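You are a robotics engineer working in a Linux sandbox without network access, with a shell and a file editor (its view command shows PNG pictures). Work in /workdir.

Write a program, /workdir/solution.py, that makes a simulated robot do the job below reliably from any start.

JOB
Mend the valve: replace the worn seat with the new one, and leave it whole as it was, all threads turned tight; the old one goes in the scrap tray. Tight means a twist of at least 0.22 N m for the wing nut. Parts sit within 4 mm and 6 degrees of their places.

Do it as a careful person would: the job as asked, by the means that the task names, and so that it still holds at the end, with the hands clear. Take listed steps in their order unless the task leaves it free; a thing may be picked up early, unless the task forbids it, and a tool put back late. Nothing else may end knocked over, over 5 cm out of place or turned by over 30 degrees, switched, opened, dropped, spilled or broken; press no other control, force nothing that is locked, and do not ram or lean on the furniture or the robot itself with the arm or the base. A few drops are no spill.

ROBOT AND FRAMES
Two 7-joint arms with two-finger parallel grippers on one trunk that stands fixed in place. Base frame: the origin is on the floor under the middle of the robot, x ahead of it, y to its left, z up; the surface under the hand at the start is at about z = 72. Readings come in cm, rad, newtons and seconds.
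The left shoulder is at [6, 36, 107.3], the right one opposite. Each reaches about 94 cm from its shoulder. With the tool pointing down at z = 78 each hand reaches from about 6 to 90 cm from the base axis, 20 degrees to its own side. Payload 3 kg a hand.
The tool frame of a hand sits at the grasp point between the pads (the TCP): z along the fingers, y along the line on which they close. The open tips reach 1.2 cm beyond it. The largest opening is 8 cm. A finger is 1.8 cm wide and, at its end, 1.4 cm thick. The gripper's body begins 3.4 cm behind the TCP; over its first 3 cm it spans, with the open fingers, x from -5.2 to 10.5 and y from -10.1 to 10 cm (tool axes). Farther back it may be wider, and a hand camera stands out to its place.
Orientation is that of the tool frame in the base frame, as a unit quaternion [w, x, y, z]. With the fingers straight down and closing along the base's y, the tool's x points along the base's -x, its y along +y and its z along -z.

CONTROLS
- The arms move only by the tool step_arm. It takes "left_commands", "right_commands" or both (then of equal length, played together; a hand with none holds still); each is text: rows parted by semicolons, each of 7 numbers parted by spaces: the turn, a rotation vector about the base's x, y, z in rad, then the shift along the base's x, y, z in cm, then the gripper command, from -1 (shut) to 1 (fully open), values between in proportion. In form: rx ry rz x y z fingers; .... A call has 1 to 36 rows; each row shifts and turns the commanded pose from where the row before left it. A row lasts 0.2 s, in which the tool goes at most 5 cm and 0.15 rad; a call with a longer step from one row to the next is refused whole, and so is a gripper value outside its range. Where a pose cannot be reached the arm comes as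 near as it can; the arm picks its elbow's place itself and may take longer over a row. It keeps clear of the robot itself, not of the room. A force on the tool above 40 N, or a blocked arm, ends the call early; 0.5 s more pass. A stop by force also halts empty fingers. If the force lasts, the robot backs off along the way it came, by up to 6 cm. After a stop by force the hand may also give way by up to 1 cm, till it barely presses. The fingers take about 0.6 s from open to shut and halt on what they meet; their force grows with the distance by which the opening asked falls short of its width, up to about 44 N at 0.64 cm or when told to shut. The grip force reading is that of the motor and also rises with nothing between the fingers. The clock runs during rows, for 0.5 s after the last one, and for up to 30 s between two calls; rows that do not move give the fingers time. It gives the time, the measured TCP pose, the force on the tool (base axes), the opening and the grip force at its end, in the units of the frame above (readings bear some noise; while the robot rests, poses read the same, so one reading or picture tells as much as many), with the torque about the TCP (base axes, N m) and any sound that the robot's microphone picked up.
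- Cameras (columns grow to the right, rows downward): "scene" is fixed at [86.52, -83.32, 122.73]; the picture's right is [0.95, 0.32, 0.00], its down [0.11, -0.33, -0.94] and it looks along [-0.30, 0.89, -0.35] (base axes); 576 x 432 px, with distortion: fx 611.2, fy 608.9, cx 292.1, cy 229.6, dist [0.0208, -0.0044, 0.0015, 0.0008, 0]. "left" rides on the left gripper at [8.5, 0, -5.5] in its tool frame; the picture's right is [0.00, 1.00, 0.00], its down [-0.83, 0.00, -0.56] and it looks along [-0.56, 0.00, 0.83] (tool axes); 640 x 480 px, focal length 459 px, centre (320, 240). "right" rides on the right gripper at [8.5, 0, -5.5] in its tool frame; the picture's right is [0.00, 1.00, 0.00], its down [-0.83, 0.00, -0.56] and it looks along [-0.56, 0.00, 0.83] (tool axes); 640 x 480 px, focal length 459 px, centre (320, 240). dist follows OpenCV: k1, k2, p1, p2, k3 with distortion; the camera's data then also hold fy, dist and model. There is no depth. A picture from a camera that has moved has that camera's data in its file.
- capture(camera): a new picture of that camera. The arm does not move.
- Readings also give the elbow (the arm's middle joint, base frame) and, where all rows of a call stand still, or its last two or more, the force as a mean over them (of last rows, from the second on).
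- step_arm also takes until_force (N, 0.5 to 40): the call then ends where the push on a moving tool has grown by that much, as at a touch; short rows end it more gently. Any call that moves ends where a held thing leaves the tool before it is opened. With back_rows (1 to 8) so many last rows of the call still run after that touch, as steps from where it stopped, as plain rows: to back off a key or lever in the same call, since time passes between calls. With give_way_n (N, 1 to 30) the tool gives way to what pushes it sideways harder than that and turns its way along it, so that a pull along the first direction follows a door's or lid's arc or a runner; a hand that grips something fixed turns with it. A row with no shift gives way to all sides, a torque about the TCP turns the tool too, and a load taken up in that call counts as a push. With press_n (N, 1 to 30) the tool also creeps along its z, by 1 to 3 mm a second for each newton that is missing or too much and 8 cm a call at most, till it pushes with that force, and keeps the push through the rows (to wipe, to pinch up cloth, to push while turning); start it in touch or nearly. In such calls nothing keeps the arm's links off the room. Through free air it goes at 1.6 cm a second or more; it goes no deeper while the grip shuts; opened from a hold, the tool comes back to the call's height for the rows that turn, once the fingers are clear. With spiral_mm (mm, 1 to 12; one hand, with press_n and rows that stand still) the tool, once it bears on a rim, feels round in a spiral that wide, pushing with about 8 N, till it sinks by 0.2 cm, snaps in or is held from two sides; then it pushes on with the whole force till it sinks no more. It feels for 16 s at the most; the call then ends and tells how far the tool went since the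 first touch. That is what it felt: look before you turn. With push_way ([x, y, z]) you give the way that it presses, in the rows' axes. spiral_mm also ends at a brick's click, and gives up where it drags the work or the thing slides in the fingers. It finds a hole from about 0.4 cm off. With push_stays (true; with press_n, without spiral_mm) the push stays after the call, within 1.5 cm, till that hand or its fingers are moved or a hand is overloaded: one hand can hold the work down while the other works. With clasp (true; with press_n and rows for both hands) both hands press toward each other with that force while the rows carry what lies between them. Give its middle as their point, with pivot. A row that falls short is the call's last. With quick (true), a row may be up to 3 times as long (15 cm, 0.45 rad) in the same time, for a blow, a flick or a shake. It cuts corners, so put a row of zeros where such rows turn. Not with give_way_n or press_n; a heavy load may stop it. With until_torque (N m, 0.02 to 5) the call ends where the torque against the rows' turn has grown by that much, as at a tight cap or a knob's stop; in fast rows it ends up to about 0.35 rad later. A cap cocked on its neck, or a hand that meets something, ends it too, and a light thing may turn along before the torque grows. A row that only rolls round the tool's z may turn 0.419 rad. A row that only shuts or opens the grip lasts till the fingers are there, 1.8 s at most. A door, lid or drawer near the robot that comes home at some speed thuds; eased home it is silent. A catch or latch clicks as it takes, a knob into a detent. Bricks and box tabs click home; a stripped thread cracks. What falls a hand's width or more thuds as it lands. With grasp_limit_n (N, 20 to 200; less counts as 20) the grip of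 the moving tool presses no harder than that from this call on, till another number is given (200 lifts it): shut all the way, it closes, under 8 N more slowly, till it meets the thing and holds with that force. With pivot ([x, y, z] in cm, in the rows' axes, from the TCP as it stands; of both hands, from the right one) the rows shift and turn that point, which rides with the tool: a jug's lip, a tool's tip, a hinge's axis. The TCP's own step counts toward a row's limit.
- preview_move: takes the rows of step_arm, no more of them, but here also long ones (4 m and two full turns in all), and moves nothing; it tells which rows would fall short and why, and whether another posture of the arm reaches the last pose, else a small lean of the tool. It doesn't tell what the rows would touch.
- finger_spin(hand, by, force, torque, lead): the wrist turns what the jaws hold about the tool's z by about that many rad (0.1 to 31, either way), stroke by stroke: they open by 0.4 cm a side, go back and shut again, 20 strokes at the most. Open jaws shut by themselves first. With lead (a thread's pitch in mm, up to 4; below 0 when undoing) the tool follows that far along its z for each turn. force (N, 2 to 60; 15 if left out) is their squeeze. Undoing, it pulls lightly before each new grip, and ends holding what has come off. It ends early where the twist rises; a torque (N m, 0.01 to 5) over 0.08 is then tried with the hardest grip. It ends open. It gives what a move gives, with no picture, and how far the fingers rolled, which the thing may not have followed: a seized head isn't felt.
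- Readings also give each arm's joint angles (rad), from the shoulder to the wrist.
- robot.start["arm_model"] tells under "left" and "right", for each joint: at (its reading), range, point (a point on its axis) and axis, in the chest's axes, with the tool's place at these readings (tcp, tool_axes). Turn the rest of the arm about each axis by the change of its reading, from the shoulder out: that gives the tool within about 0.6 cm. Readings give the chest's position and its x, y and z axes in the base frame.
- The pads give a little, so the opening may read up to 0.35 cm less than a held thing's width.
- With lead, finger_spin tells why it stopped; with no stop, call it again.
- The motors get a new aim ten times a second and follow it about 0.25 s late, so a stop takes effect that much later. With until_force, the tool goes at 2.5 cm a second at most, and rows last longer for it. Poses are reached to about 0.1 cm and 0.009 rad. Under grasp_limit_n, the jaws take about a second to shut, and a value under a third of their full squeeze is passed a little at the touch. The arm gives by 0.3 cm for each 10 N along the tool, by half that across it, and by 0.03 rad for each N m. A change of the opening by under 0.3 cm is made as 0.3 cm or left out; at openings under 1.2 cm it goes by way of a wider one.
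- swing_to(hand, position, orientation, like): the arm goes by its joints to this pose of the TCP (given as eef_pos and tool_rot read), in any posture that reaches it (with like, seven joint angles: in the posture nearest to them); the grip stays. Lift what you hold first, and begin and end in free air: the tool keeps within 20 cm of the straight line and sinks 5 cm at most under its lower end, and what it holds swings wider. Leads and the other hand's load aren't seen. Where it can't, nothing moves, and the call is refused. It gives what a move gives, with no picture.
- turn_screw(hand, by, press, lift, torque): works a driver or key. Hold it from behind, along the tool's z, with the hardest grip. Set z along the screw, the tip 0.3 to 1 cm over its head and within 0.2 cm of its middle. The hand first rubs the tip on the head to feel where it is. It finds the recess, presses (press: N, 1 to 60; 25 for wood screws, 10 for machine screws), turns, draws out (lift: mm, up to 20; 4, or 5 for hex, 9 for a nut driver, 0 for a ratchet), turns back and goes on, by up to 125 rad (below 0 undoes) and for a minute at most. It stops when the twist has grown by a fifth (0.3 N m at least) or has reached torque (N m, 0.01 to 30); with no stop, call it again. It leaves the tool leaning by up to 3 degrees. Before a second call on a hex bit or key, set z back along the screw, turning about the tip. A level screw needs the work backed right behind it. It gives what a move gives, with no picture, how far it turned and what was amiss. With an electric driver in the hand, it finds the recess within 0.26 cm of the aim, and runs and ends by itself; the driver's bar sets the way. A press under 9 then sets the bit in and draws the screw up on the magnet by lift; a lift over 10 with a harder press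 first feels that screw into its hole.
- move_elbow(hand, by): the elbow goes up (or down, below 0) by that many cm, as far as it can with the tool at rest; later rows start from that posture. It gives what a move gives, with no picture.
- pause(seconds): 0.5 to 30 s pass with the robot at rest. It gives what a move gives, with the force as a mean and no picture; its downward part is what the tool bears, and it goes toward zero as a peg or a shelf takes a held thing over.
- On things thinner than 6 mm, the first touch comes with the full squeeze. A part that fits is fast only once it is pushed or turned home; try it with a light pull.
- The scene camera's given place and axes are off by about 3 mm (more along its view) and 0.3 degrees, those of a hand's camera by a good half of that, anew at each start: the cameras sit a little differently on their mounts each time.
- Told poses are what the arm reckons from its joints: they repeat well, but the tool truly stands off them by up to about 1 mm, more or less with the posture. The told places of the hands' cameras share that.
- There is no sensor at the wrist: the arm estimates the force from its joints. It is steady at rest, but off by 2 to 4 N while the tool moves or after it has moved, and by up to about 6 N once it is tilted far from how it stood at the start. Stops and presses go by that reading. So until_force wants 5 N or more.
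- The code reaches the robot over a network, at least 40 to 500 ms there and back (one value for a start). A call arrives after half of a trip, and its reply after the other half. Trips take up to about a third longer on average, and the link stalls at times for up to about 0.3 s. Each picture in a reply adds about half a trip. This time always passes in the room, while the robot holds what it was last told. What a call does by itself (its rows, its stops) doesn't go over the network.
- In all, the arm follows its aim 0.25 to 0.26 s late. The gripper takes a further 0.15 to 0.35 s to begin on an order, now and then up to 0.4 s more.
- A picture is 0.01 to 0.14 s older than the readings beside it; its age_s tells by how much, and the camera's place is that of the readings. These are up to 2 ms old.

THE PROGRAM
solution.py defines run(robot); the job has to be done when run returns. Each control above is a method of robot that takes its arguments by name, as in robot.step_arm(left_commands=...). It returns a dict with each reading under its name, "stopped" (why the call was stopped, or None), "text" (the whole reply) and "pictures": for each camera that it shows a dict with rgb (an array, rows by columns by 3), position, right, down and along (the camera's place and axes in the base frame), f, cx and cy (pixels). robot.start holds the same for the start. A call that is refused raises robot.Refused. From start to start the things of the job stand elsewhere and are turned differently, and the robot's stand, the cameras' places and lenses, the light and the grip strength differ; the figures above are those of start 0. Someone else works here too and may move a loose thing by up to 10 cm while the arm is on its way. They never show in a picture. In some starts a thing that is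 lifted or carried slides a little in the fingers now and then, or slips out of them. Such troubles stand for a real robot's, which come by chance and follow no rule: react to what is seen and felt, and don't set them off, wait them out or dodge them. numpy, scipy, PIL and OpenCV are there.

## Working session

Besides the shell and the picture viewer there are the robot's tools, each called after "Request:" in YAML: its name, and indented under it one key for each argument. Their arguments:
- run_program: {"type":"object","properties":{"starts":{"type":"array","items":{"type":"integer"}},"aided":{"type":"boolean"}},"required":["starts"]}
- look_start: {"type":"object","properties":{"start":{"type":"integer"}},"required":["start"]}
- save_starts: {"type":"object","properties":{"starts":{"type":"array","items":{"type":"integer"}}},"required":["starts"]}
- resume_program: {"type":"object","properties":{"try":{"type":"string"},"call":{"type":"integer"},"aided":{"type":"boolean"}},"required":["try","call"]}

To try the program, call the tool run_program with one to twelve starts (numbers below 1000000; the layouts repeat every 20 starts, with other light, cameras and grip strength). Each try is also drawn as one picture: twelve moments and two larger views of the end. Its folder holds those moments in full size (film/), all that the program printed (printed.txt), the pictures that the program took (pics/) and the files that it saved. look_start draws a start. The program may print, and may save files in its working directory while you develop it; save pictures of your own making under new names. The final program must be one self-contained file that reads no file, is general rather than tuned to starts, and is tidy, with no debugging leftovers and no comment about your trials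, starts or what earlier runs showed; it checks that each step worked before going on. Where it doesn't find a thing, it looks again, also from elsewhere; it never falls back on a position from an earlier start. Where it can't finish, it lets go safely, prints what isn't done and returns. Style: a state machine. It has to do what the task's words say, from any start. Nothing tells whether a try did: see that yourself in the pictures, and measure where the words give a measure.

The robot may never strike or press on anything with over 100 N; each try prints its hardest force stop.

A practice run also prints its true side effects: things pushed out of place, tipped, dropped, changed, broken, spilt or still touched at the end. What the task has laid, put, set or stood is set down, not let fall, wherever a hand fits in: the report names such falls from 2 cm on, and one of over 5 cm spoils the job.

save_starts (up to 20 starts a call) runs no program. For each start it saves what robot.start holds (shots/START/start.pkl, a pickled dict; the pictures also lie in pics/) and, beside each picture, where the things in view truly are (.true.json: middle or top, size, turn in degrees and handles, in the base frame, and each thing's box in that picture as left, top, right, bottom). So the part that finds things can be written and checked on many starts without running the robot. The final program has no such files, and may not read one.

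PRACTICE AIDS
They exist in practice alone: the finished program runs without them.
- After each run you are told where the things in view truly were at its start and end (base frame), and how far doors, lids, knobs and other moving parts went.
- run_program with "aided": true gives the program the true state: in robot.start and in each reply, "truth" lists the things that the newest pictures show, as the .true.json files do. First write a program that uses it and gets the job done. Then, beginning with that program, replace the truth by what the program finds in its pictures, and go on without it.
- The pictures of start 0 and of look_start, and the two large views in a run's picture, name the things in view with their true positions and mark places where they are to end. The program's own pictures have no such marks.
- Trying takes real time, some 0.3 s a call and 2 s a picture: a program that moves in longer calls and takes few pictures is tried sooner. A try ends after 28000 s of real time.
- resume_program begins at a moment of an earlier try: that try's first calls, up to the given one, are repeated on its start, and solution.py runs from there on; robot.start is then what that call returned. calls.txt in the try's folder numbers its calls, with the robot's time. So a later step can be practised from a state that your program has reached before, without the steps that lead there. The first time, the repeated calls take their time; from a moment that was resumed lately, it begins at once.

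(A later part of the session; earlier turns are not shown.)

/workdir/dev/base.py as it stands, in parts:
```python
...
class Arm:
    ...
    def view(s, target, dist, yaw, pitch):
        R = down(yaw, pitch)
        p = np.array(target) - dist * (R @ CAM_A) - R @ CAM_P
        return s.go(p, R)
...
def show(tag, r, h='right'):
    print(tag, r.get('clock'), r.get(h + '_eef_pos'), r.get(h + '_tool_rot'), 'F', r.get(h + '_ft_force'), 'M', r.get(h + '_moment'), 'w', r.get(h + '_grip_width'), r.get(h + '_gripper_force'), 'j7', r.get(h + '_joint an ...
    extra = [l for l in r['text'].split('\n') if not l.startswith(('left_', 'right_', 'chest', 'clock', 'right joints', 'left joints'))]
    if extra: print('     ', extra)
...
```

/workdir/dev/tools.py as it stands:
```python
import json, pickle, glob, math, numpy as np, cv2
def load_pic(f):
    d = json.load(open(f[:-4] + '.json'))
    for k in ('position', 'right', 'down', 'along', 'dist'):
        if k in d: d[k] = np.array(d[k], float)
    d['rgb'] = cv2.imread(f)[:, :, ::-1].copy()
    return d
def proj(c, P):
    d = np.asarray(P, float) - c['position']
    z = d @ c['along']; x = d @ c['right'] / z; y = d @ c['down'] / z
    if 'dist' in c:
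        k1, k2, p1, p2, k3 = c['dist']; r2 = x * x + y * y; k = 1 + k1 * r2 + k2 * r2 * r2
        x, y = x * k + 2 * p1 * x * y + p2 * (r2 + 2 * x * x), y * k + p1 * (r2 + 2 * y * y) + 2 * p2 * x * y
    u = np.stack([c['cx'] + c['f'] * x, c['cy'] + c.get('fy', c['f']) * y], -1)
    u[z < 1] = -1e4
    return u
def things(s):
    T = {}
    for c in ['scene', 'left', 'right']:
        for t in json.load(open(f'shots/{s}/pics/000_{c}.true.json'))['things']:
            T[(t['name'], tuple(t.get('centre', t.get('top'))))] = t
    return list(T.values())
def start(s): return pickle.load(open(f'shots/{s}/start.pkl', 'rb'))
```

View /workdir/tmp/a.png

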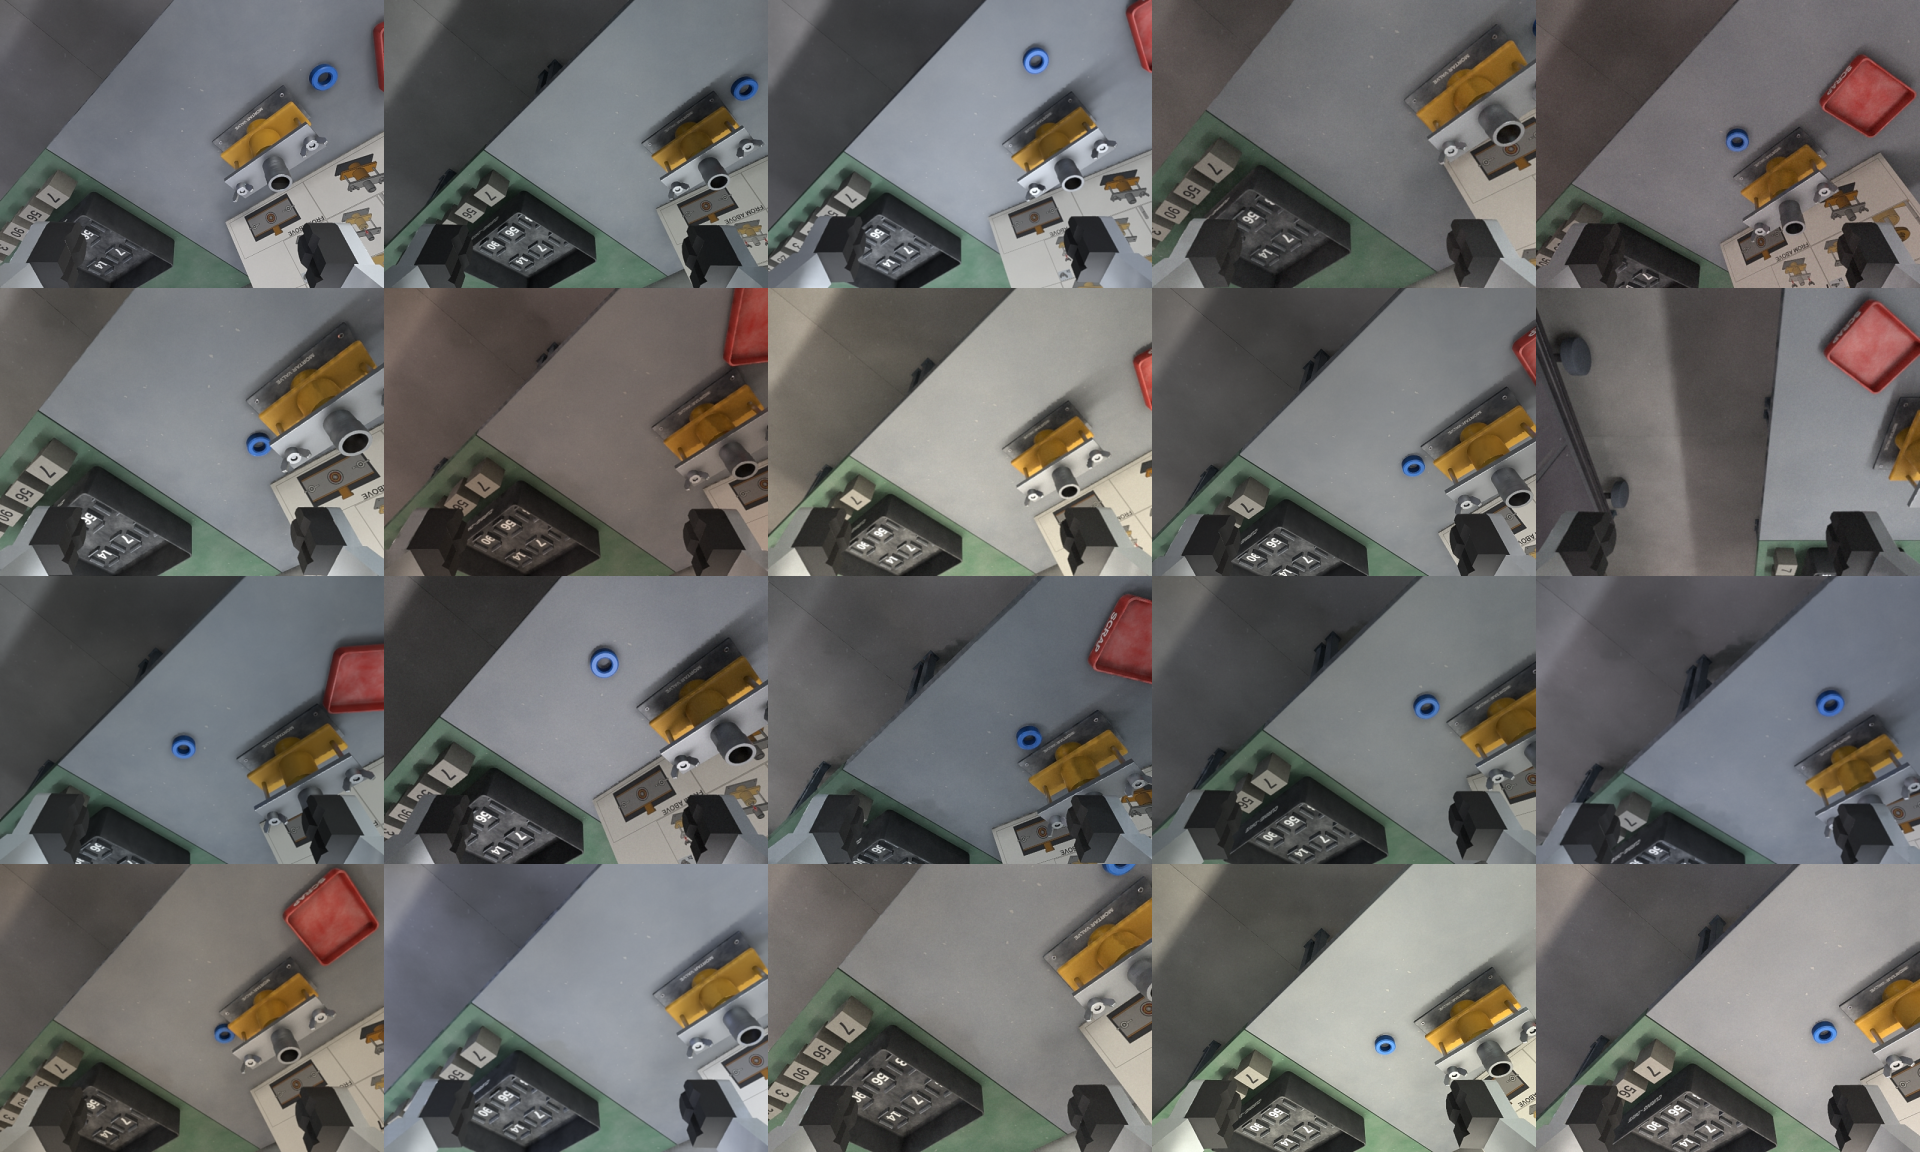

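```bash
cd /workdir; mkdir -p src; cat > src/00_head.py <<'EOF'
"""Mend the valve: take it apart, scrap the worn seat, fit the new one, and build it up again.

Every part is known by its shape. Its pose, on the bench, on the valve or in the fingers, comes
from fitting the outline of that shape to the edges in the hand camera's pictures.
Lengths are in cm, angles in rad, forces in N.
"""
import math

import cv2
import numpy as np
from scipy import ndimage
from scipy.spatial.transform import Rotation

PI = math.pi
UP = np.array([0.0, 0.0, 1.0])


# ---------------------------------------------------------------------------------- geometry

def vec(*values):
    return np.array(values, float)


def turn(rotvec):
    return Rotation.from_rotvec(rotvec).as_matrix()


def rotvec(matrix):
    return Rotation.from_matrix(matrix).as_rotvec()


def unit(v):
    return v / np.maximum(np.linalg.norm(v, axis=-1, keepdims=True), 1e-9)


def wrap(angle, period=2 * PI):
    return (angle + period / 2) % period - period / 2


def bearing(v):
    return math.atan2(v[1], v[0])


def level(angle):
    return vec(math.cos(angle), math.sin(angle), 0.0)


def apart(a, b):
    """Distance between two points as seen from above."""
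    return math.hypot(a[0] - b[0], a[1] - b[1])


class Pose:
    """A rigid placement: calling it maps local points outward, back() maps them inward."""

    def __init__(self, p=(0, 0, 0), R=None):
        self.p = np.array(p, float)
        self.R = np.eye(3) if R is None else R

    @staticmethod
    def upright(p, yaw=0.0):
        return Pose(p, turn(UP * yaw))

    def __call__(self, points):
        return np.asarray(points, float) @ self.R.T + self.p

    def back(self, points):
        return (np.asarray(points, float) - self.p) @ self.R

    def __mul__(self, other):
        return Pose(self(other.p), self.R @ other.R)

    def inverse(self):
        return Pose(-self.p @ self.R, self.R.T)

    def shifted(self, by):
        return Pose(self.p + by, self.R)

    def turned(self, by, about):
        R = turn(by)
        return Pose(about + R @ (self.p - about), R @ self.R)

    @property
    def yaw(self):
        return bearing(self.R[:, 0])

    @property
    def tilt(self):
        return math.acos(np.clip(self.R[2, 2], -1, 1))
EOF
cat > src/10_shape.py <<'EOF'


# ------------------------------------------------------------------------------------ shapes

class Shape:
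    """Solids (upright tubes and convex blocks) that hide things, and edges that show."""

    SKIN = 0.04

    def __init__(self, gap=0.25):
        self.gap = gap
        self.tubes, self.blocks = [], []
        self.points, self.tangents, self.bulges = np.zeros((0, 3)), np.zeros((0, 3)), np.zeros(0)

    def _edge(self, points, tangents, bulge=0.0):
        """With a bulge, the edge is the limb of a round of that radius about the points."""
        for b in (bulge, -bulge) if bulge else (0.0,):
            self.points = np.vstack([self.points, points])
            self.tangents = np.vstack([self.tangents, tangents])
            self.bulges = np.append(self.bulges, np.full(len(points), b))

    def line(self, a, b, bulge=0.0):
        a, b = vec(*a), vec(*b)
        n = max(1, round(np.linalg.norm(b - a) / self.gap))
        self._edge(a + np.outer((np.arange(n) + 0.5) / n, b - a), np.tile(unit(b - a), (n, 1)), bulge)

    def circle(self, r, z, x=0.0, y=0.0, bulge=0.0):
        n = max(12, round(2 * PI * r / self.gap))
        a = np.arange(n) * 2 * PI / n
        c, s = np.cos(a), np.sin(a)
        self._edge(np.column_stack([x + r * c, y + r * s, z + 0 * a]), np.column_stack([-s, c, 0 * a]), bulge)

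    def tube(self, r, z0, z1, bore=0.0, x=0.0, limbs=True):
        self.tubes.append((x, bore, r, z0, z1))
        if limbs:
            self.line((x, 0, z0), (x, 0, z1), r)

    def prism(self, corners, through, edges=None):
        """A convex face swept along a vector; edges names the face's sides that show."""
        corners, through = np.array(corners, float), vec(*through)
        normals = unit(np.cross(np.roll(corners, -1, 0) - corners, through))
        normals *= np.sign(np.sum(normals * (corners - corners.mean(0)), 1))[:, None]
        normals = np.vstack([normals, -unit(through), unit(through)])
        self.blocks.append((normals, np.sum(normals * np.vstack([corners, corners[0], corners[0] + through]), 1)))
        for i in range(len(corners)) if edges is None else edges:
            a, b = corners[i], corners[(i + 1) % len(corners)]
            self.line(a, b)
            self.line(a + through, b + through)

    def box(self, x, y, z, edges=None):
        self.prism([(x[0], y[0], z[0]), (x[1], y[0], z[0]), (x[1], y[1], z[0]), (x[0], y[1], z[0])],
                   (0, 0, z[1] - z[0]), edges)

    def rim(self, x, y, z, bulge=0.0, corner=0.0):
        """A level rectangle of these half sizes, without its corners."""
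        for s in (-1, 1):
            self.line((corner - x, s * y, z), (x - corner, s * y, z), bulge)
            self.line((s * x, corner - y, z), (s * x, y - corner, z), bulge)

    def hides(self, points, eye):
        """Which points have a solid of this shape between them and the eye."""
        ray = eye - points
        ray[np.abs(ray) < 1e-9] = 1e-9
        hidden = np.zeros(len(points), bool)
        for normals, offsets in self.blocks:
            rate = ray @ normals.T
            t = (offsets - self.SKIN - points @ normals.T) / np.where(np.abs(rate) < 1e-9, 1e-9, rate)
            enter = np.where(rate <= -1e-9, t, 0).max(1).clip(0)
            hidden |= enter < np.where(rate > -1e-9, t, 1).min(1)
        flat = np.sum(ray[:, :2] ** 2, 1)
        for x, bore, r, z0, z1 in self.tubes:
            rel = points[:, :2] - (x, 0)
            mid = -np.sum(rel * ray[:, :2], 1) / flat
            miss = np.sum(rel ** 2, 1) - mid ** 2 * flat
            half = np.sqrt(np.maximum((r - self.SKIN) ** 2 - miss, 0) / flat)
            ta, tb = (z0 + self.SKIN - points[:, 2]) / ray[:, 2], (z1 - self.SKIN - points[:, 2]) / ray[:, 2]
            enter = np.maximum(np.minimum(ta, tb), mid - half).clip(0)
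            leave = np.minimum(np.minimum(np.maximum(ta, tb), mid + half), 1)
            hit = enter < leave
            if bore:
                half = np.sqrt(np.maximum((bore + self.SKIN) ** 2 - miss, 0) / flat)
                hit &= (enter < mid - half) | (leave > mid + half)
            hidden |= hit
        return hidden

    def outline(self, eye):
        """The edge points that can be seen from the eye, and their tangents."""
        points = self.points + unit(np.cross(self.tangents, eye - self.points)) * self.bulges[:, None]
        shown = ~self.hides(points, eye)
        return points[shown], self.tangents[shown]
EOF
cat > src/30_vision.py <<'EOF'


# ------------------------------------------------------------------------------------ vision

def sample(image, px):
    """Image values at pixel positions of any array shape."""
    flat = np.asarray(px, np.float32).reshape(-1, 2)
    grid = np.resize(flat, (len(flat) // 1000 + 1, 1000, 2)) if len(flat) else np.zeros((1, 1, 2), np.float32)
    values = cv2.remap(image, grid, None, cv2.INTER_LINEAR, borderMode=cv2.BORDER_REPLICATE)
    return values.reshape((-1,) + image.shape[2:])[:len(flat)].reshape(px.shape[:-1] + image.shape[2:])


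class Shot:
    """One picture with its camera. A hand camera's told place is corrected by the hand's calibration."""

    def __init__(self, picture, hand=None):
        self.told = Pose(picture["position"], Rotation.from_matrix(
            np.column_stack([picture["right"], picture["down"], picture["along"]])).as_matrix())
        self.focal = vec(picture["f"], picture.get("fy", picture["f"]))
        self.centre = vec(picture["cx"], picture["cy"]) - 0.5
        self.dist = picture.get("dist")
        self.hand = hand
        self.blockers = []
        self.image = cv2.GaussianBlur(np.asarray(picture["rgb"], np.float32), (0, 0), 0.8)
        self.size = vec(*self.image.shape[1::-1])
        self.gain = 1 / (cv2.GaussianBlur(self.image.mean(2), (0, 0), 4) + 0.3 * self.image.mean())
        gx, gy = (cv2.Sobel(self.image, cv2.CV_32F, *d) / 8 * self.gain[..., None] for d in ((1, 0), (0, 1)))
        self.tensor = np.dstack([(gx * gx - gy * gy).mean(2), (2 * gx * gy).mean(2), (gx * gx + gy * gy).mean(2)])
        self.faint = max(0.012, 3.0 * math.sqrt(np.quantile(self.tensor[::4, ::4, 2], 0.35)))

    @property
    def camera(self):
        return self.told * self.hand.calibration if self.hand else self.told

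    def project(self, points):
        q = self.camera.back(points)
        xy = q[..., :2] / np.maximum(q[..., 2:], 1e-3)
        if self.dist is not None:
            r2 = np.minimum(np.sum(xy ** 2, -1, keepdims=True), 2.0)
            xy = xy * (1 + self.dist[0] * r2 + self.dist[1] * r2 ** 2)
        return np.clip(self.centre + self.focal * xy, -1e4, 1e4)

    def on_plane(self, px, z):
        """Where the rays of these pixels meet the level z."""
        camera = self.camera
        xy = (np.asarray(px, float) - self.centre) / self.focal
        ray = np.concatenate([xy, np.ones(xy.shape[:-1] + (1,))], -1) @ camera.R.T
        return camera.p + ray * ((z - camera.p[2]) / np.minimum(ray[..., 2:], -1e-3))

    def inside(self, px, margin=4):
        return np.all((px > margin) & (px < self.size - 1 - margin), -1)

    def sees(self, points, others=()):
        shown = self.inside(self.project(points))
        for shape, pose in list(others) + self.blockers:
            if shown.any():
                shown[shown] = ~shape.hides(pose.back(points[shown]), pose.back(self.camera.p))
        return shown

    def outline(self, bodies, others=()):
        """Visible edge points and tangents of (shape, pose) pairs, in the base frame."""
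        points, tangents = [], []
        for body in bodies:
            shape, pose = body
            p, t = shape.outline(pose.back(self.camera.p))
            p, t = pose(p), t @ pose.R.T
            shown = self.sees(p, [b for b in bodies if b is not body] + list(others))
            points.append(p[shown])
            tangents.append(t[shown])
        return np.vstack(points), np.vstack(tangents)

    def normals(self, points, tangents):
        px = self.project(points)
        return px, unit(self.project(points + 0.01 * tangents) - px)[..., ::-1] * (1, -1)

    def agreement(self, px, normals, tensor=None):
        """0 to 1 for each pixel: how clearly an edge with that normal runs there."""
        t = sample(self.tensor if tensor is None else tensor, px)
        nx, ny = normals[..., 0], normals[..., 1]
        match = (t[..., 0] * (nx * nx - ny * ny) + t[..., 1] * 2 * nx * ny) / (t[..., 2] + 1e-9)
        return np.clip(match, 0, 1) ** 3 * t[..., 2] / (t[..., 2] + self.faint ** 2)

    def nearest_edges(self, px, normals, reach):
        """Offset along each normal to the likeliest edge within reach, and a weight for it."""
        steps = np.arange(-reach - 1, reach + 1.01, 0.5)
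        line = px[:, None] + steps[:, None] * normals[:, None]
        beside = (normals[:, ::-1] * (1.2, -1.2))[:, None]
        profile = sum(sample(self.image, line + k * beside) for k in (-1, 0, 1)) / 3
        slope = np.sqrt(np.mean((profile[:, 2:] - profile[:, :-2]) ** 2, -1)) * sample(self.gain, px)[:, None]
        before, here, after = slope[:, :-2], slope[:, 1:-1], slope[:, 2:]
        steps = steps[2:-2]
        merit = np.sqrt(here) * np.exp(-0.9 * (steps / reach) ** 2) * ((here >= before) & (here > after))
        best = np.arange(len(px)), merit.argmax(1)
        before, here, after = before[best], here[best], after[best]
        offset = steps[best[1]] + 0.25 * np.clip((after - before) / np.maximum(2 * here - before - after, 1e-9), -1, 1)
        return offset, (merit[best] > 0) * here ** 2 / (here ** 2 + (2 * self.faint) ** 2)


class Fit:
    """A fitted pose, the share of its outline that shows as edges, and the number of points in view."""

    def __init__(self, pose, score, count):
        self.pose, self.score, self.count = pose, score, count


def judge(shots, shapes, pose, others=()):
    marks = []
    for shot in shots:
        px, normals = shot.normals(*shot.outline([(s, pose * at) for s, at in shapes], others))
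        marks.append(np.max([shot.agreement(px + k * normals, normals) for k in (-0.7, 0, 0.7)], 0))
    marks = np.concatenate(marks)
    return Fit(pose, marks.sum() / (len(marks) + 5), len(marks))


def refine(shots, shapes, pose, spread, others=(), axes=np.eye(3), about=None, reaches=(5, 3, 2, 2), hand=None):
    """Fit the pose of a rigid group of (shape, local pose) pairs to the edges in the shots.

    spread is the doubt in shift and turn along the given axes. With a hand, the mounting
    error of its camera is fitted along with the pose.
    """
    about = pose.back(pose.p if about is None else about)
    spread = np.maximum(np.concatenate([spread, CAMERA_DOUBT * (hand is not None)]), 1e-6)
    total = np.zeros(12)
    if hand:
        total[6:] = np.concatenate([hand.calibration.p, rotvec(hand.calibration.R)])
    for reach in reaches:
        centre = pose(about)
        rows, offsets, weights = [], [], []
        for shot in shots:
            points, tangents = shot.outline([(s, pose * at) for s, at in shapes], others)
            px, normals = shot.normals(points, tangents)
            offset, weight = shot.nearest_edges(px, normals, reach)
            camera = shot.camera
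            q = camera.back(points)
            n = normals * shot.focal / q[:, 2:]
            local = np.column_stack([n, -np.sum(n * q[:, :2], 1) / q[:, 2]])
            pull = local @ camera.R.T
            rows.append(np.hstack([pull @ axes, np.cross(points - centre, pull) @ axes, -local, -np.cross(q, local)]))
            offsets.append(offset)
            weights.append(weight)
        rows, offsets, weights = np.vstack(rows), np.concatenate(offsets), np.concatenate(weights)
        step = np.zeros(12)
        for scale in (reach / 2, reach / 3, reach / 4, reach / 4):
            w = 0.15 * weights / (1 + ((offsets - rows @ step) / scale) ** 2)
            step = np.linalg.solve(rows.T @ (rows * w[:, None]) + np.diag(spread ** -2),
                                   rows.T @ (w * offsets) - total / spread ** 2)
        total += step
        pose = pose.turned(axes @ step[3:6], centre).shifted(axes @ step[:3])
        if hand:
            hand.calibration = hand.calibration * Pose(step[6:9], turn(step[9:]))
    return judge(shots, shapes, pose, others)


def sweep(shot, shapes, poses, shifts, others=(), blur=1.5, keep=3):
    """The few best of these poses, each tried at all of the shifts."""
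    tensor = cv2.GaussianBlur(shot.tensor, (0, 0), blur)
    found = []
    for pose in poses:
        points, tangents = shot.outline([(s, pose * at) for s, at in shapes], others)
        every = len(points) // 160 + 1
        points, tangents = points[::every], tangents[::every]
        if len(points) < 8:
            continue
        normals = shot.normals(points, tangents)[1]
        px = shot.project(points + shifts[:, None])
        marks = (shot.agreement(px, normals, tensor) * shot.inside(px, 1)).sum(1) / (len(points) + 5)
        for _ in range(2):
            best = marks.argmax()
            found.append((marks[best], pose.shifted(shifts[best])))
            marks[np.linalg.norm(shifts - shifts[best], axis=1) < 0.35] = 0
    return [pose for _, pose in sorted(found, key=lambda f: -f[0])[:keep]]


def grid(a, b, step):
    """Shifts that fill the parallelogram from -a - b to a + b."""
    spans = [np.linspace(-1, 1, 2 * max(1, round(np.linalg.norm(v) / step)) + 1) for v in (a, b)]
    return (spans[0][:, None, None] * a + spans[1][None, :, None] * b).reshape(-1, 3)
EOF
cat > dev/shapes_fit.py <<'EOF'
# parametric shapes, for measuring
CAMERA_DOUBT = vec(0.2, 0.2, 0.3, 0.004, 0.004, 0.004)
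P = dict(bx=8.5, by=4.5, bz=0.6, brho=0.1, fx=8.0, fy=2.9, fz0=3.5, frho=0.3, ped=2.5, su=6.6, sr=0.4, sz=12.2, stip=0.3, spr=1.0, spz=5.0, sptop=0.8, scx=7.4, scy=3.4, scr=0.3,
         sbore=1.1, sch=0.2, sich=0.2, pdz=1.5, psr=0.6, ptip=0.4, bbore=2.25, gbore=1.6, ghub=1.0, ghole=0.7, chole=0.5, cpr=1.7, cbore=1.4, ctop=1.7, cbarb=1.8,
         nz=1.3, nbore=0.45, wt=0.18, w1x=1.2, w1z=0.3, w2x=2.1, w2z=1.8, w3x=2.1, w3z=2.5, w4x=1.7, w5x=0.8, w5z=1.3)
def body_shape(P=P):
    s = Shape(0.4); r = P['frho']
    s.box((-P['bx']+.05, P['bx']-.05), (-P['by']+.05, P['by']-.05), (0, P['bz']-.05), ())
    s.rim(P['bx'], P['by'], P['bz'], corner=0.4)
    s.box((-P['fx']+.3*r, P['fx']-.3*r), (-P['fy']+.3*r, P['fy']-.3*r), (P['fz0']+.3*r, 4.5-.3*r), ())
    for z in (P['fz0']+r, 4.5-r): s.rim(P['fx']-r, P['fy']-r, z, r, 0.2)
    s.tube(P['ped'], P['bz'], P['fz0'])
    s.box((-1.3,1.3),(0,5.2),(0.8,3.4),())
    for x in (-P['su'], P['su']):
        s.tube(P['sr'], 4.5, P['sz']-0.15, x=x); s.circle(P['stip'], P['sz'], x)
    for x in (-1,1):
        for y in (-1,1): s.circle(P['scr'], P['bz']+0.1, x*P['scx'], y*P['scy'])
    s.tube(P['spr'], 4.5, P['spz']-0.2, limbs=False); s.circle(P['spr'],4.5); s.circle(P['sptop'],P['spz'])
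    return s
def seat_shape(P=P):
    s = Shape(); c=P['sch']; i=P['sich']
    s.tube(2.1, c, 1.6-c, P['sbore']); s.tube(2.1-c, 0, 1.6, P['sbore']+i, limbs=False)
    for r,z in ((2.1,c),(2.1,1.6-c),(2.1-c,1.6),(P['sbore']+i,1.6),(P['sbore'],1.6-i)): s.circle(r,z)
    return s
def poppet_shape(P=P):
    s = Shape()
    s.tube(1.0,0,0.8); s.tube(1.7,0.8,P['pdz']); s.tube(P['psr'],P['pdz'],6.0); s.tube(P['ptip'],6.0,6.4,limbs=False)
    for r,z in ((1.7,0.8),(1.7,P['pdz']),(P['psr'],P['pdz']),(P['ptip'],6.4)): s.circle(r,z)
    return s
def barrel_shape(P=P):
    s = Shape(); s.tube(2.8,0,5,P['bbore'])
    for r,z in ((2.8,0),(2.8,5),(P['bbore'],5)): s.circle(r,z)
    return s
def guide_shape(P=P):
    s = Shape(); s.tube(2.15,0,0.5,P['gbore'],limbs=False); s.tube(2.8,0.5,1.3,P['gbore']); s.tube(P['ghub'],0.5,2.1,P['ghole'],limbs=False)
    for r,z in ((2.8,0.5),(2.8,1.3),(P['gbore'],1.3),(P['ghub'],2.1),(P['ghole'],2.1)): s.circle(r,z)
    return s
def cover_shape(P=P):
    s = Shape(0.3); s.box((-8,8),(-2.8,2.8),(0,0.8)); s.tube(P['cpr'],0.8,2.8,P['cbore']); s.tube(P['cbarb'],2.8,5.0,P['cbore']); s.tube(P['ctop'],5.0,5.2,P['cbore'],limbs=False)
    for r,z in ((P['cpr'],0.8),(P['ctop'],5.2),(P['cbore'],5.2)): s.circle(r,z)
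    for x in (-P['su'],P['su']): s.circle(P['chole'],0.8,x)
    return s
def nut_shape(P=P):
    s = Shape(0.15); s.tube(0.9,0,P['nz'],P['nbore'])
    for r,z in ((0.9,0),(0.9,P['nz']),(P['nbore'],P['nz'])): s.circle(r,z)
    w=[(0.8,P['w1z']),(P['w1x'],P['w1z']),(P['w2x'],P['w2z']),(P['w3x'],P['w3z']),(P['w4x'],P['w3z']),(P['w5x'],P['w5z'])]
    for k in (-1,1): s.prism([(k*x,-P['wt'],z) for x,z in w],(0,2*P['wt'],0),range(5))
    return s
def fingers(w):
    s=Shape()
    for k in (-1,1):
        s.prism([(-1.1,k*y,z) for y,z in ((w/2+.05,1.3),(w/2+1.5,1.3),(w/2+2.8,-2),(w/2+2.8,-6),(w/2+.05,-6))],(2.2,0,0),())
    return s
EOF
cat > dev/viz.py <<'EOF'
import cv2, numpy as np
def overlay(shot, rgb, bodies, others=(), sc=2, crop=True, pad=25, size=None):
    px, n = shot.normals(*shot.outline(bodies, others))
    x0,y0,x1,y1=0,0,rgb.shape[1],rgb.shape[0]
    if crop and len(px):
        c=(px.min(0)+px.max(0))/2; h=max((px.max(0)-px.min(0))*[1,4/3])/2+pad
        x0,y0,x1,y1=c[0]-h,c[1]-h*.75,c[0]+h,c[1]+h*.75
    if size: sc=size/(x1-x0)
    M=np.array([[sc,0,-x0*sc],[0,sc,-y0*sc]],float)
    im=cv2.warpAffine(np.ascontiguousarray(rgb[:,:,::-1]),M,(size,size*3//4) if size else (int((x1-x0)*sc),int((y1-y0)*sc)),flags=cv2.INTER_CUBIC)
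    for p in px: cv2.circle(im,tuple(((p@M[:,:2].T+M[:,2])*16).astype(int)),18,(0,255,0),-1,cv2.LINE_AA,4)
    return im
def tile(ims, cols, out):
    ims=list(ims)
    while len(ims)%cols: ims.append(ims[0]*0)
    cv2.imwrite(out,np.vstack([np.hstack(ims[i:i+cols]) for i in range(0,len(ims),cols)]))
EOF
cat > dev/m0.py <<'EOF'
import sys; sys.path.insert(0,'dev')
from tools import load_pic
from viz import *
for f in ('src/00_head.py','src/10_shape.py','src/30_vision.py','dev/shapes_fit.py'): exec(open(f).read())
class H: calibration=Pose()
hand=H()
MOUNT=Pose((8.49,0,-5.46),np.array([[0,-.8269,-.5623],[1,0,0],[0,-.5623,.8269]]))
def S(run,i,w=8):
    p=load_pic(f'runs/{run:03d}_start0/pics/{i:03d}_right.png'); s=Shot(p,hand); s.rgb=p['rgb']; s.tool=s.told*MOUNT.inverse(); s.blockers=[(fingers(w),s.tool)]; return s
V=Pose.upright((67.105,-14.78,72),-PI/4)
def at(z,u=0): return Pose((u,0,z))
EOF
cat > dev/m1.py <<'EOF'
exec(open('dev/m0.py').read())
B=body_shape()
full=[(B,V),(barrel_shape(),V*at(4.5)),(guide_shape(),V*at(9)),(cover_shape(),V*at(10.3)),(nut_shape(),V*at(11.1,6.6)),(nut_shape(),V*at(11.1,-6.6))]
ims=[]
for s,b in ((S(3,24),full),(S(7,319,5.4),[(B,V)]),(S(7,274,7),[(B,V),(seat_shape(),V*at(4.5)),(poppet_shape(),V*at(5.3))]),(S(6,223,5),full[:3]+[(poppet_shape(),V*at(5.3))])):
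    ims.append(overlay(s,s.rgb,b,size=960,pad=5))
tile(ims,2,'tmp/a.png')
EOF
python3 dev/m1.py
```

```text
(no output)
```

View /workdir/tmp/a.png

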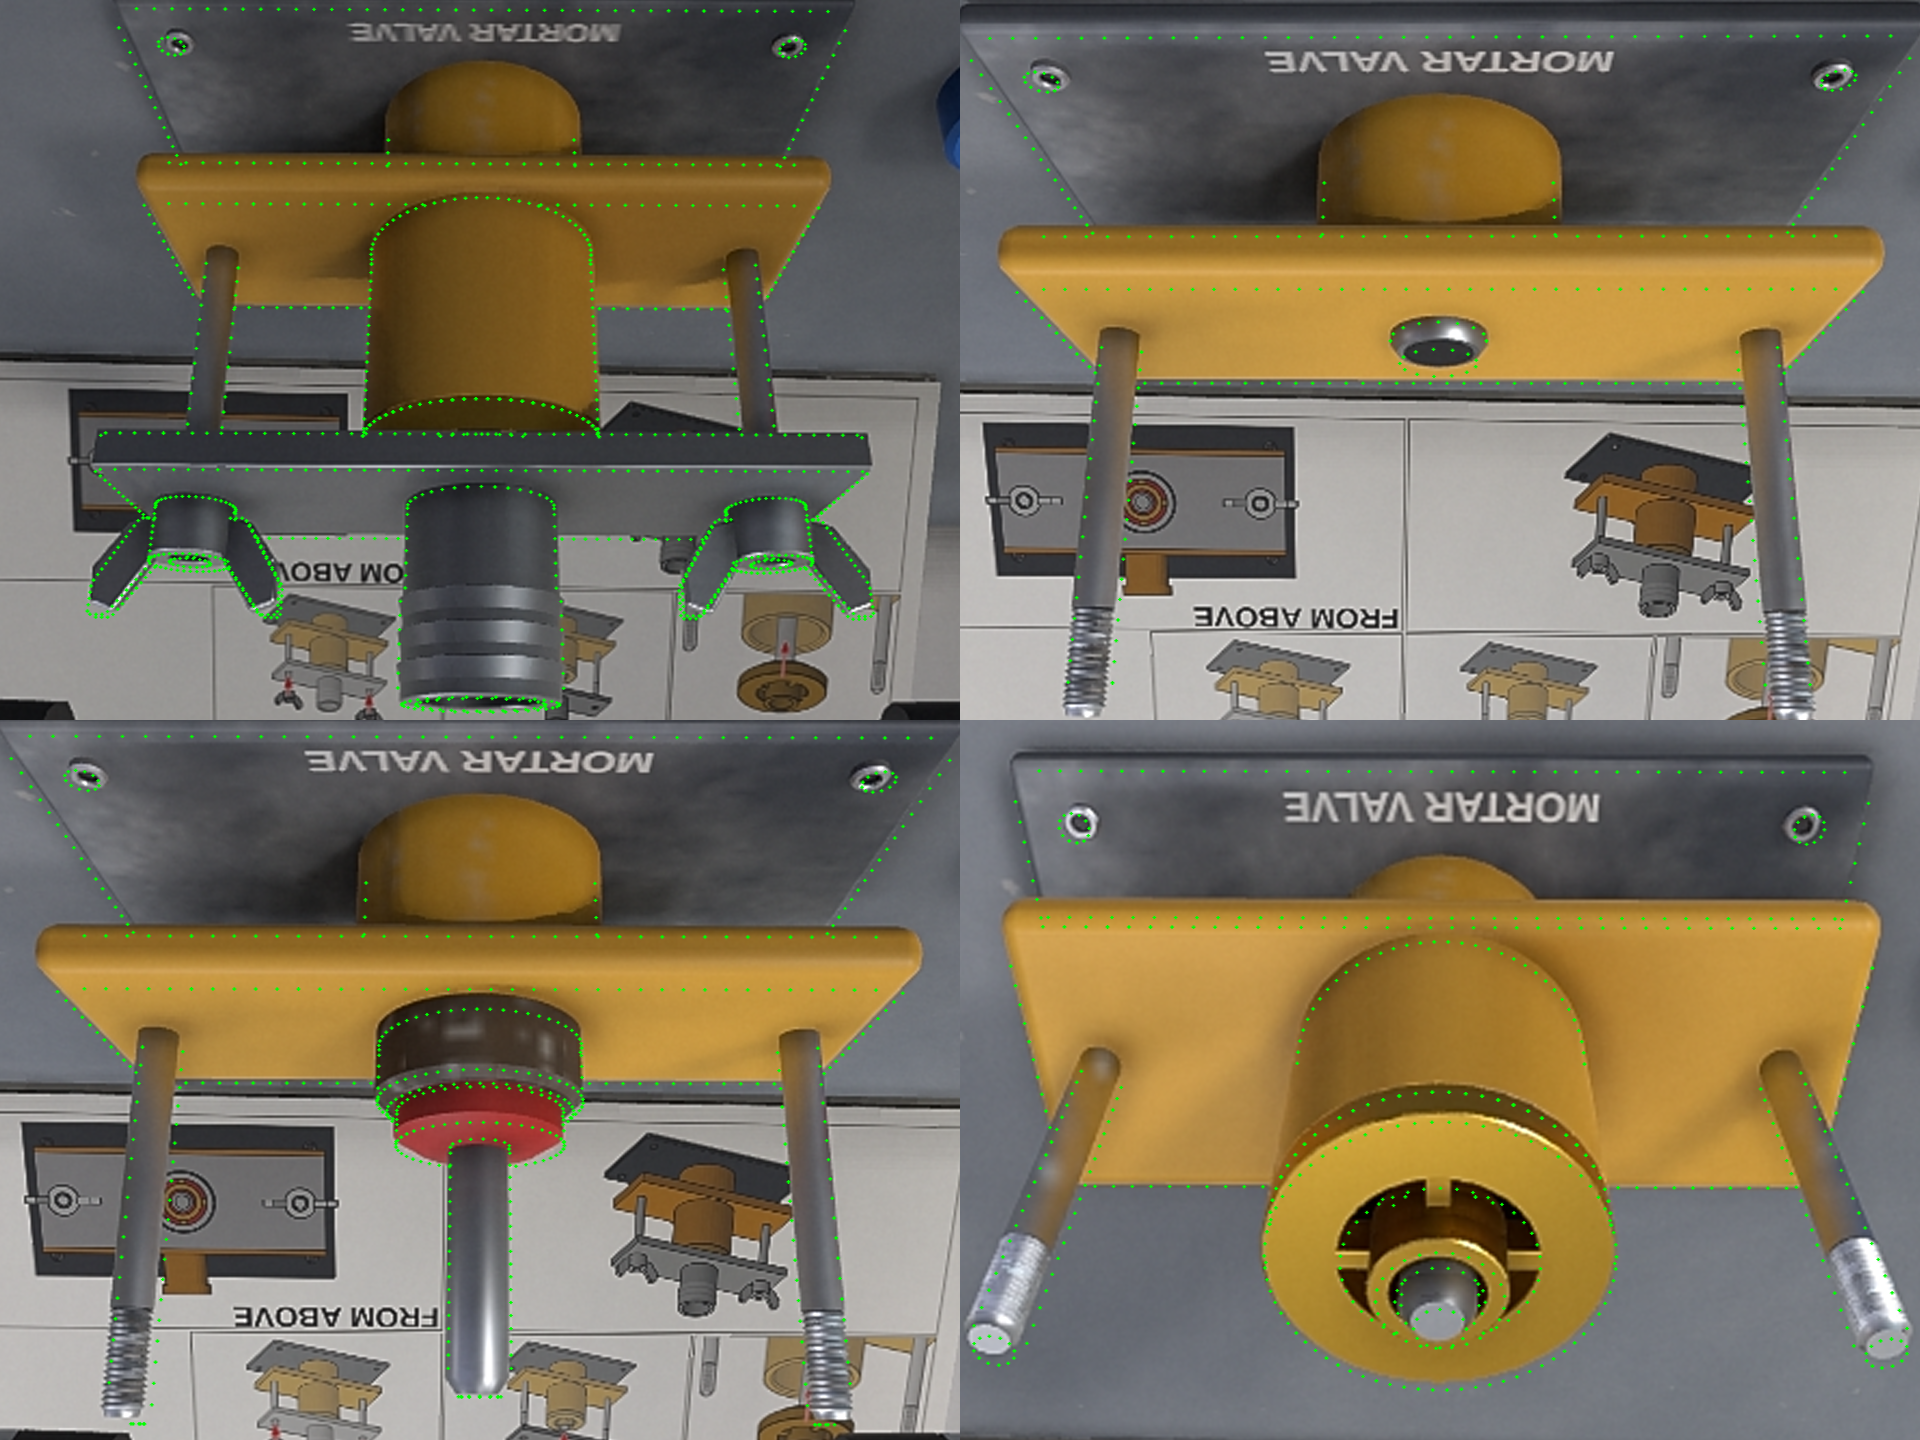

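```bash
cd /workdir; python3 - <<'EOF'
s=open('src/10_shape.py').read()
s=s.replace('''        self.points, self.tangents, self.bulges = np.zeros((0, 3)), np.zeros((0, 3)), np.zeros(0)

    def _edge(self, points, tangents, bulge=0.0):
        """With a bulge, the edge is the limb of a round of that radius about the points."""
        for b in (bulge, -bulge) if bulge else (0.0,):
            self.points = np.vstack([self.points, points])
            self.tangents = np.vstack([self.tangents, tangents])
            self.bulges = np.append(self.bulges, np.full(len(points), b))

    def line(self, a, b, bulge=0.0):
        a, b = vec(*a), vec(*b)
        n = max(1, round(np.linalg.norm(b - a) / self.gap))
        self._edge(a + np.outer((np.arange(n) + 0.5) / n, b - a), np.tile(unit(b - a), (n, 1)), bulge)

    def circle(self, r, z, x=0.0, y=0.0, bulge=0.0):''','''        self.points, self.tangents, self.facings = np.zeros((3, 0, 3))
        self.bulges = np.zeros(0)

    def _edge(self, points, tangents, bulge=0.0, facing=(0, 0, 0)):
        """With a bulge, the edge is the limb of a rod about the points; with facing, of a quarter rod."""
        for b in (bulge, -bulge) if bulge else (0.0,):
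            self.points = np.vstack([self.points, points])
            self.tangents = np.vstack([self.tangents, tangents])
            self.facings = np.vstack([self.facings, np.tile(unit(vec(*facing)), (len(points), 1))])
            self.bulges = np.append(self.bulges, np.full(len(points), b))

    def line(self, a, b, bulge=0.0, facing=(0, 0, 0)):
        a, b = vec(*a), vec(*b)
        n = max(1, round(np.linalg.norm(b - a) / self.gap))
        self._edge(a + np.outer((np.arange(n) + 0.5) / n, b - a), np.tile(unit(b - a), (n, 1)), bulge, facing)

    def circle(self, r, z, x=0.0, y=0.0):''')
s=s.replace("np.column_stack([-s, c, 0 * a]), bulge)","np.column_stack([-s, c, 0 * a]))")
s=s.replace('''    def rim(self, x, y, z, bulge=0.0, corner=0.0):
        """A level rectangle of these half sizes, without its corners."""
        for s in (-1, 1):
            self.line((corner - x, s * y, z), (x - corner, s * y, z), bulge)
            self.line((s * x, corner - y, z), (s * x, y - corner, z), bulge)
''','''    def slab(self, x, y, z0, z1, r):
        """A plate of these half sizes whose edges are rounded by r."""
        self.box((0.3 * r - x, x - 0.3 * r), (0.3 * r - y, y - 0.3 * r), (z0 + 0.3 * r, z1 - 0.3 * r), ())
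        for z, up in ((z0 + r, -1), (z1 - r, 1)):
            for s in (-1, 1):
                self.line((0.5 - x, s * (y - r), z), (x - 0.5, s * (y - r), z), r, (0, s, up))
                self.line((s * (x - r), 0.5 - y, z), (s * (x - r), y - 0.5, z), r, (s, 0, up))
''')
s=s.replace('''        points = self.points + unit(np.cross(self.tangents, eye - self.points)) * self.bulges[:, None]
        shown = ~self.hides(points, eye)
''','''        out = unit(np.cross(self.tangents, eye - self.points)) * self.bulges[:, None]
        points = self.points + out
        shown = np.sum((unit(out) - 0.7 * self.facings) * self.facings, 1) >= 0
        shown &= ~self.hides(points, eye)
''')
open('src/10_shape.py','w').write(s)
s=open('dev/shapes_fit.py').read()
i=s.index("    s.box((-P['bx']+.05"); j=s.index("    s.box((-1.3,1.3)")
s=s[:i]+"""    s.slab(P['bx'],P['by'],0,P['bz'],P['brho']); s.slab(P['fx'],P['fy'],P['fz0'],4.5,r)
    s.tube(P['ped'], P['bz'], P['fz0']); s.circle(P['ped'],P['bz'])
"""+s[j:]
s=s.replace("bz=0.6, brho=0.1, fx=8.0, fy=2.9, fz0=3.5, frho=0.3, ped=2.5","bz=0.5, brho=0.1, fx=8.0, fy=2.9, fz0=3.5, frho=0.3, ped=2.6").replace("sz=12.2","sz=12.0").replace("scx=7.4, scy=3.4, scr=0.3","scx=7.3, scy=3.3, scr=0.35")
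open('dev/shapes_fit.py','w').write(s)
EOF
cat > dev/m2.py <<'EOF'
exec(open('dev/m0.py').read())
mk=dict(body=body_shape,seat=seat_shape,poppet=poppet_shape,barrel=barrel_shape,guide=guide_shape,cover=cover_shape,nut=nut_shape)
st=[('body',0,0),('seat',4.5,0),('poppet',5.3,0),('barrel',4.5,0),('guide',9,0),('cover',10.3,0),('nut',11.1,6.6),('nut',11.1,-6.6)]
data=[]
for run,ids,w,n in ((3,(22,24,27,29),8,8),(4,(3,6),4,8),(6,(141,),2.8,7),(6,(205,),5,6),(6,(221,223,226,228),5,5),(7,(234,),7,5),(7,(250,252,255),7,4),(7,(271,274),7,3),(7,(277,),3,3),(7,(296,298),3,2),(7,(301,),5.6,2),(7,(317,319),5.4,1)):
    for i in ids: data.append([S(run,i,w),st[:n],V])
sh={k:f() for k,f in mk.items()}
def group(items): return [(sh[k],at(z,u)) for k,z,u in items]
def cost(name):
    tot=0;cnt=0
    for s,items,pose in data:
        b=[(sh[k],pose*at(z,u)) for k,z,u in items]
        mine=[x for x,it in zip(b,items) if it[0]==name]; rest=[x for x,it in zip(b,items) if it[0]!=name]
        if not mine: continue
        px,n=s.normals(*s.outline(mine,rest))
        if len(px)==0: continue
        o,w=s.nearest_edges(px,n,4)
        tot+=np.sum(w*np.exp(-o**2/(2*1.0**2)));cnt+=len(o)
    return tot/cnt
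par=dict(body='bx by bz fx fy fz0 frho ped su sr sz stip spr spz sptop scx scy scr',seat='sbore sch sich',poppet='pdz psr ptip',barrel='bbore',guide='gbore ghub ghole',cover='chole cpr cbore ctop cbarb',nut='nz nbore wt w1x w1z w2x w2z w3x w3z w4x w5x w5z')
for it in range(3):
    f=refine([d[0] for d in data[:6]],group(st),V,vec(.1,.1,.05,0,0,.003),hand=hand,reaches=(5,3,2,2))
    print('cal',hand.calibration.p.round(3),rotvec(hand.calibration.R).round(4),f.pose.p.round(3),f.score)
    for d in data:
        d[2]=refine([d[0]],group(d[1]),f.pose,vec(.1,.1,.1,.002,.002,.003),reaches=(5,3,2,2)).pose
    if it==2: print(np.round([d[2].p-V.p for d in data],2).tolist())
    for name,keys in par.items():
        for k in keys.split():
            v0=P[k]; r=[]
            ds=np.array([-3,-2,-1,0,1,2,3])*(0.06,0.03,0.015)[it]
            for d in ds:
                P[k]=max(0.02,v0+d); sh[name]=mk[name](); r.append(cost(name))
            P[k]=round(max(0.02,v0+ds[np.argmax(r)]),3); sh[name]=mk[name]()
    print({k:float(v) for k,v in P.items()})
ims=[overlay(data[i][0],data[i][0].rgb,[(sh[k],data[i][2]*at(z,u)) for k,z,u in data[i][1]],size=960,pad=5) for i in (2,17,9,23)]
tile(ims,2,'tmp/a.png')
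EOF
time python3 dev/m2.py
```

```text
cal [-0.084 -0.006  0.018] [-0.0021  0.0005 -0.0014] [ 67.08  -14.89   71.991] 0.7479483382966733
{'bx': 8.5, 'by': 4.44, 'bz': 0.5, 'brho': 0.1, 'fx': 8.0, 'fy': 3.08, 'fz0': 3.5, 'frho': 0.36, 'ped': 2.6, 'su': 6.6, 'sr': 0.4, 'sz': 12.18, 'stip': 0.3, 'spr': 1.0, 'spz': 5.18, 'sptop': 0.74, 'scx': 7.3, 'scy': 3.3, 'scr': 0.29, 'sbore': 1.1, 'sch': 0.2, 'sich': 0.2, 'pdz': 1.44, 'psr': 0.6, 'ptip': 0.4, 'bbore': 2.37, 'gbore': 1.6, 'ghub': 1.12, 'ghole': 0.76, 'chole': 0.56, 'cpr': 1.76, 'cbore': 1.34, 'ctop': 1.76, 'cbarb': 1.8, 'nz': 1.3, 'nbore': 0.45, 'wt': 0.18, 'w1x': 1.26, 'w1z': 0.3, 'w2x': 2.22, 'w2z': 1.86, 'w3x': 1.92, 'w3z': 2.62, 'w4x': 1.7, 'w5x': 0.74, 'w5z': 1.3}
cal [-0.075  0.012  0.066] [-0.0011 -0.     -0.0019] [ 67.09  -14.897  71.983] 0.7498439478892234
{'bx': 8.47, 'by': 4.44, 'bz': 0.56, 'brho': 0.1, 'fx': 8.0, 'fy': 3.08, 'fz0': 3.5, 'frho': 0.36, 'ped': 2.6, 'su': 6.6, 'sr': 0.4, 'sz': 12.15, 'stip': 0.3, 'spr': 1.0, 'spz': 5.21, 'sptop': 0.77, 'scx': 7.24, 'scy': 3.33, 'scr': 0.32, 'sbore': 1.1, 'sch': 0.2, 'sich': 0.2, 'pdz': 1.41, 'psr': 0.6, 'ptip': 0.4, 'bbore': 2.37, 'gbore': 1.6, 'ghub': 1.09, 'ghole': 0.76, 'chole': 0.56, 'cpr': 1.73, 'cbore': 1.34, 'ctop': 1.73, 'cbarb': 1.83, 'nz': 1.27, 'nbore': 0.45, 'wt': 0.15, 'w1x': 1.29, 'w1z': 0.36, 'w2x': 2.19, 'w2z': 1.77, 'w3x': 1.86, 'w3z': 2.59, 'w4x': 1.64, 'w5x': 0.74, 'w5z': 1.33}
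cal [-0.077 -0.016  0.073] [-0.0027  0.0004 -0.0015] [ 67.083 -14.893  71.997] 0.7571080550088221
[[-0.01, -0.12, -0.01], [-0.03, -0.09, -0.02], [-0.04, -0.12, 0.01], [-0.01, -0.11, 0.0], [-0.03, -0.12, -0.01], [-0.03, -0.11, 0.01], [-0.04, -0.11, -0.06], [0.02, -0.12, -0.01], [0.03, -0.14, 0.01], [-0.02, -0.15, -0.01], [-0.02, -0.1, -0.03], [-0.02, -0.15, 0.01], [-0.01, -0.11, 0.02], [0.06, -0.14, 0.03], [-0.03, -0.15, -0.01], [-0.02, -0.15, 0.01], [0.04, -0.16, 0.03], [-0.02, -0.16, -0.03], [-0.01, -0.13, 0.05], [0.03, -0.16, 0.04], [-0.04, -0.12, -0.04], [-0.03, -0.12, 0.04], [0.02, -0.13, 0.01], [-0.04, -0.13, -0.04]]
{'bx': 8.425, 'by': 4.425, 'bz': 0.59, 'brho': 0.1, 'fx': 8.0, 'fy': 3.095, 'fz0': 3.515, 'frho': 0.375, 'ped': 2.6, 'su': 6.6, 'sr': 0.4, 'sz': 12.15, 'stip': 0.3, 'spr': 1.0, 'spz': 5.165, 'sptop': 0.77, 'scx': 7.225, 'scy': 3.3, 'scr': 0.32, 'sbore': 1.085, 'sch': 0.215, 'sich': 0.215, 'pdz': 1.41, 'psr': 0.6, 'ptip': 0.4, 'bbore': 2.37, 'gbore': 1.615, 'ghub': 1.105, 'ghole': 0.76, 'chole': 0.56, 'cpr': 1.745, 'cbore': 1.34, 'ctop': 1.745, 'cbarb': 1.815, 'nz': 1.27, 'nbore': 0.45, 'wt': 0.15, 'w1x': 1.32, 'w1z': 0.39, 'w2x': 2.19, 'w2z': 1.725, 'w3x': 1.845, 'w3z': 2.545, 'w4x': 1.625, 'w5x': 0.74, 'w5z': 1.315}
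real	0m35.508s
user	0m35.465s
sys	0m0.232s
```

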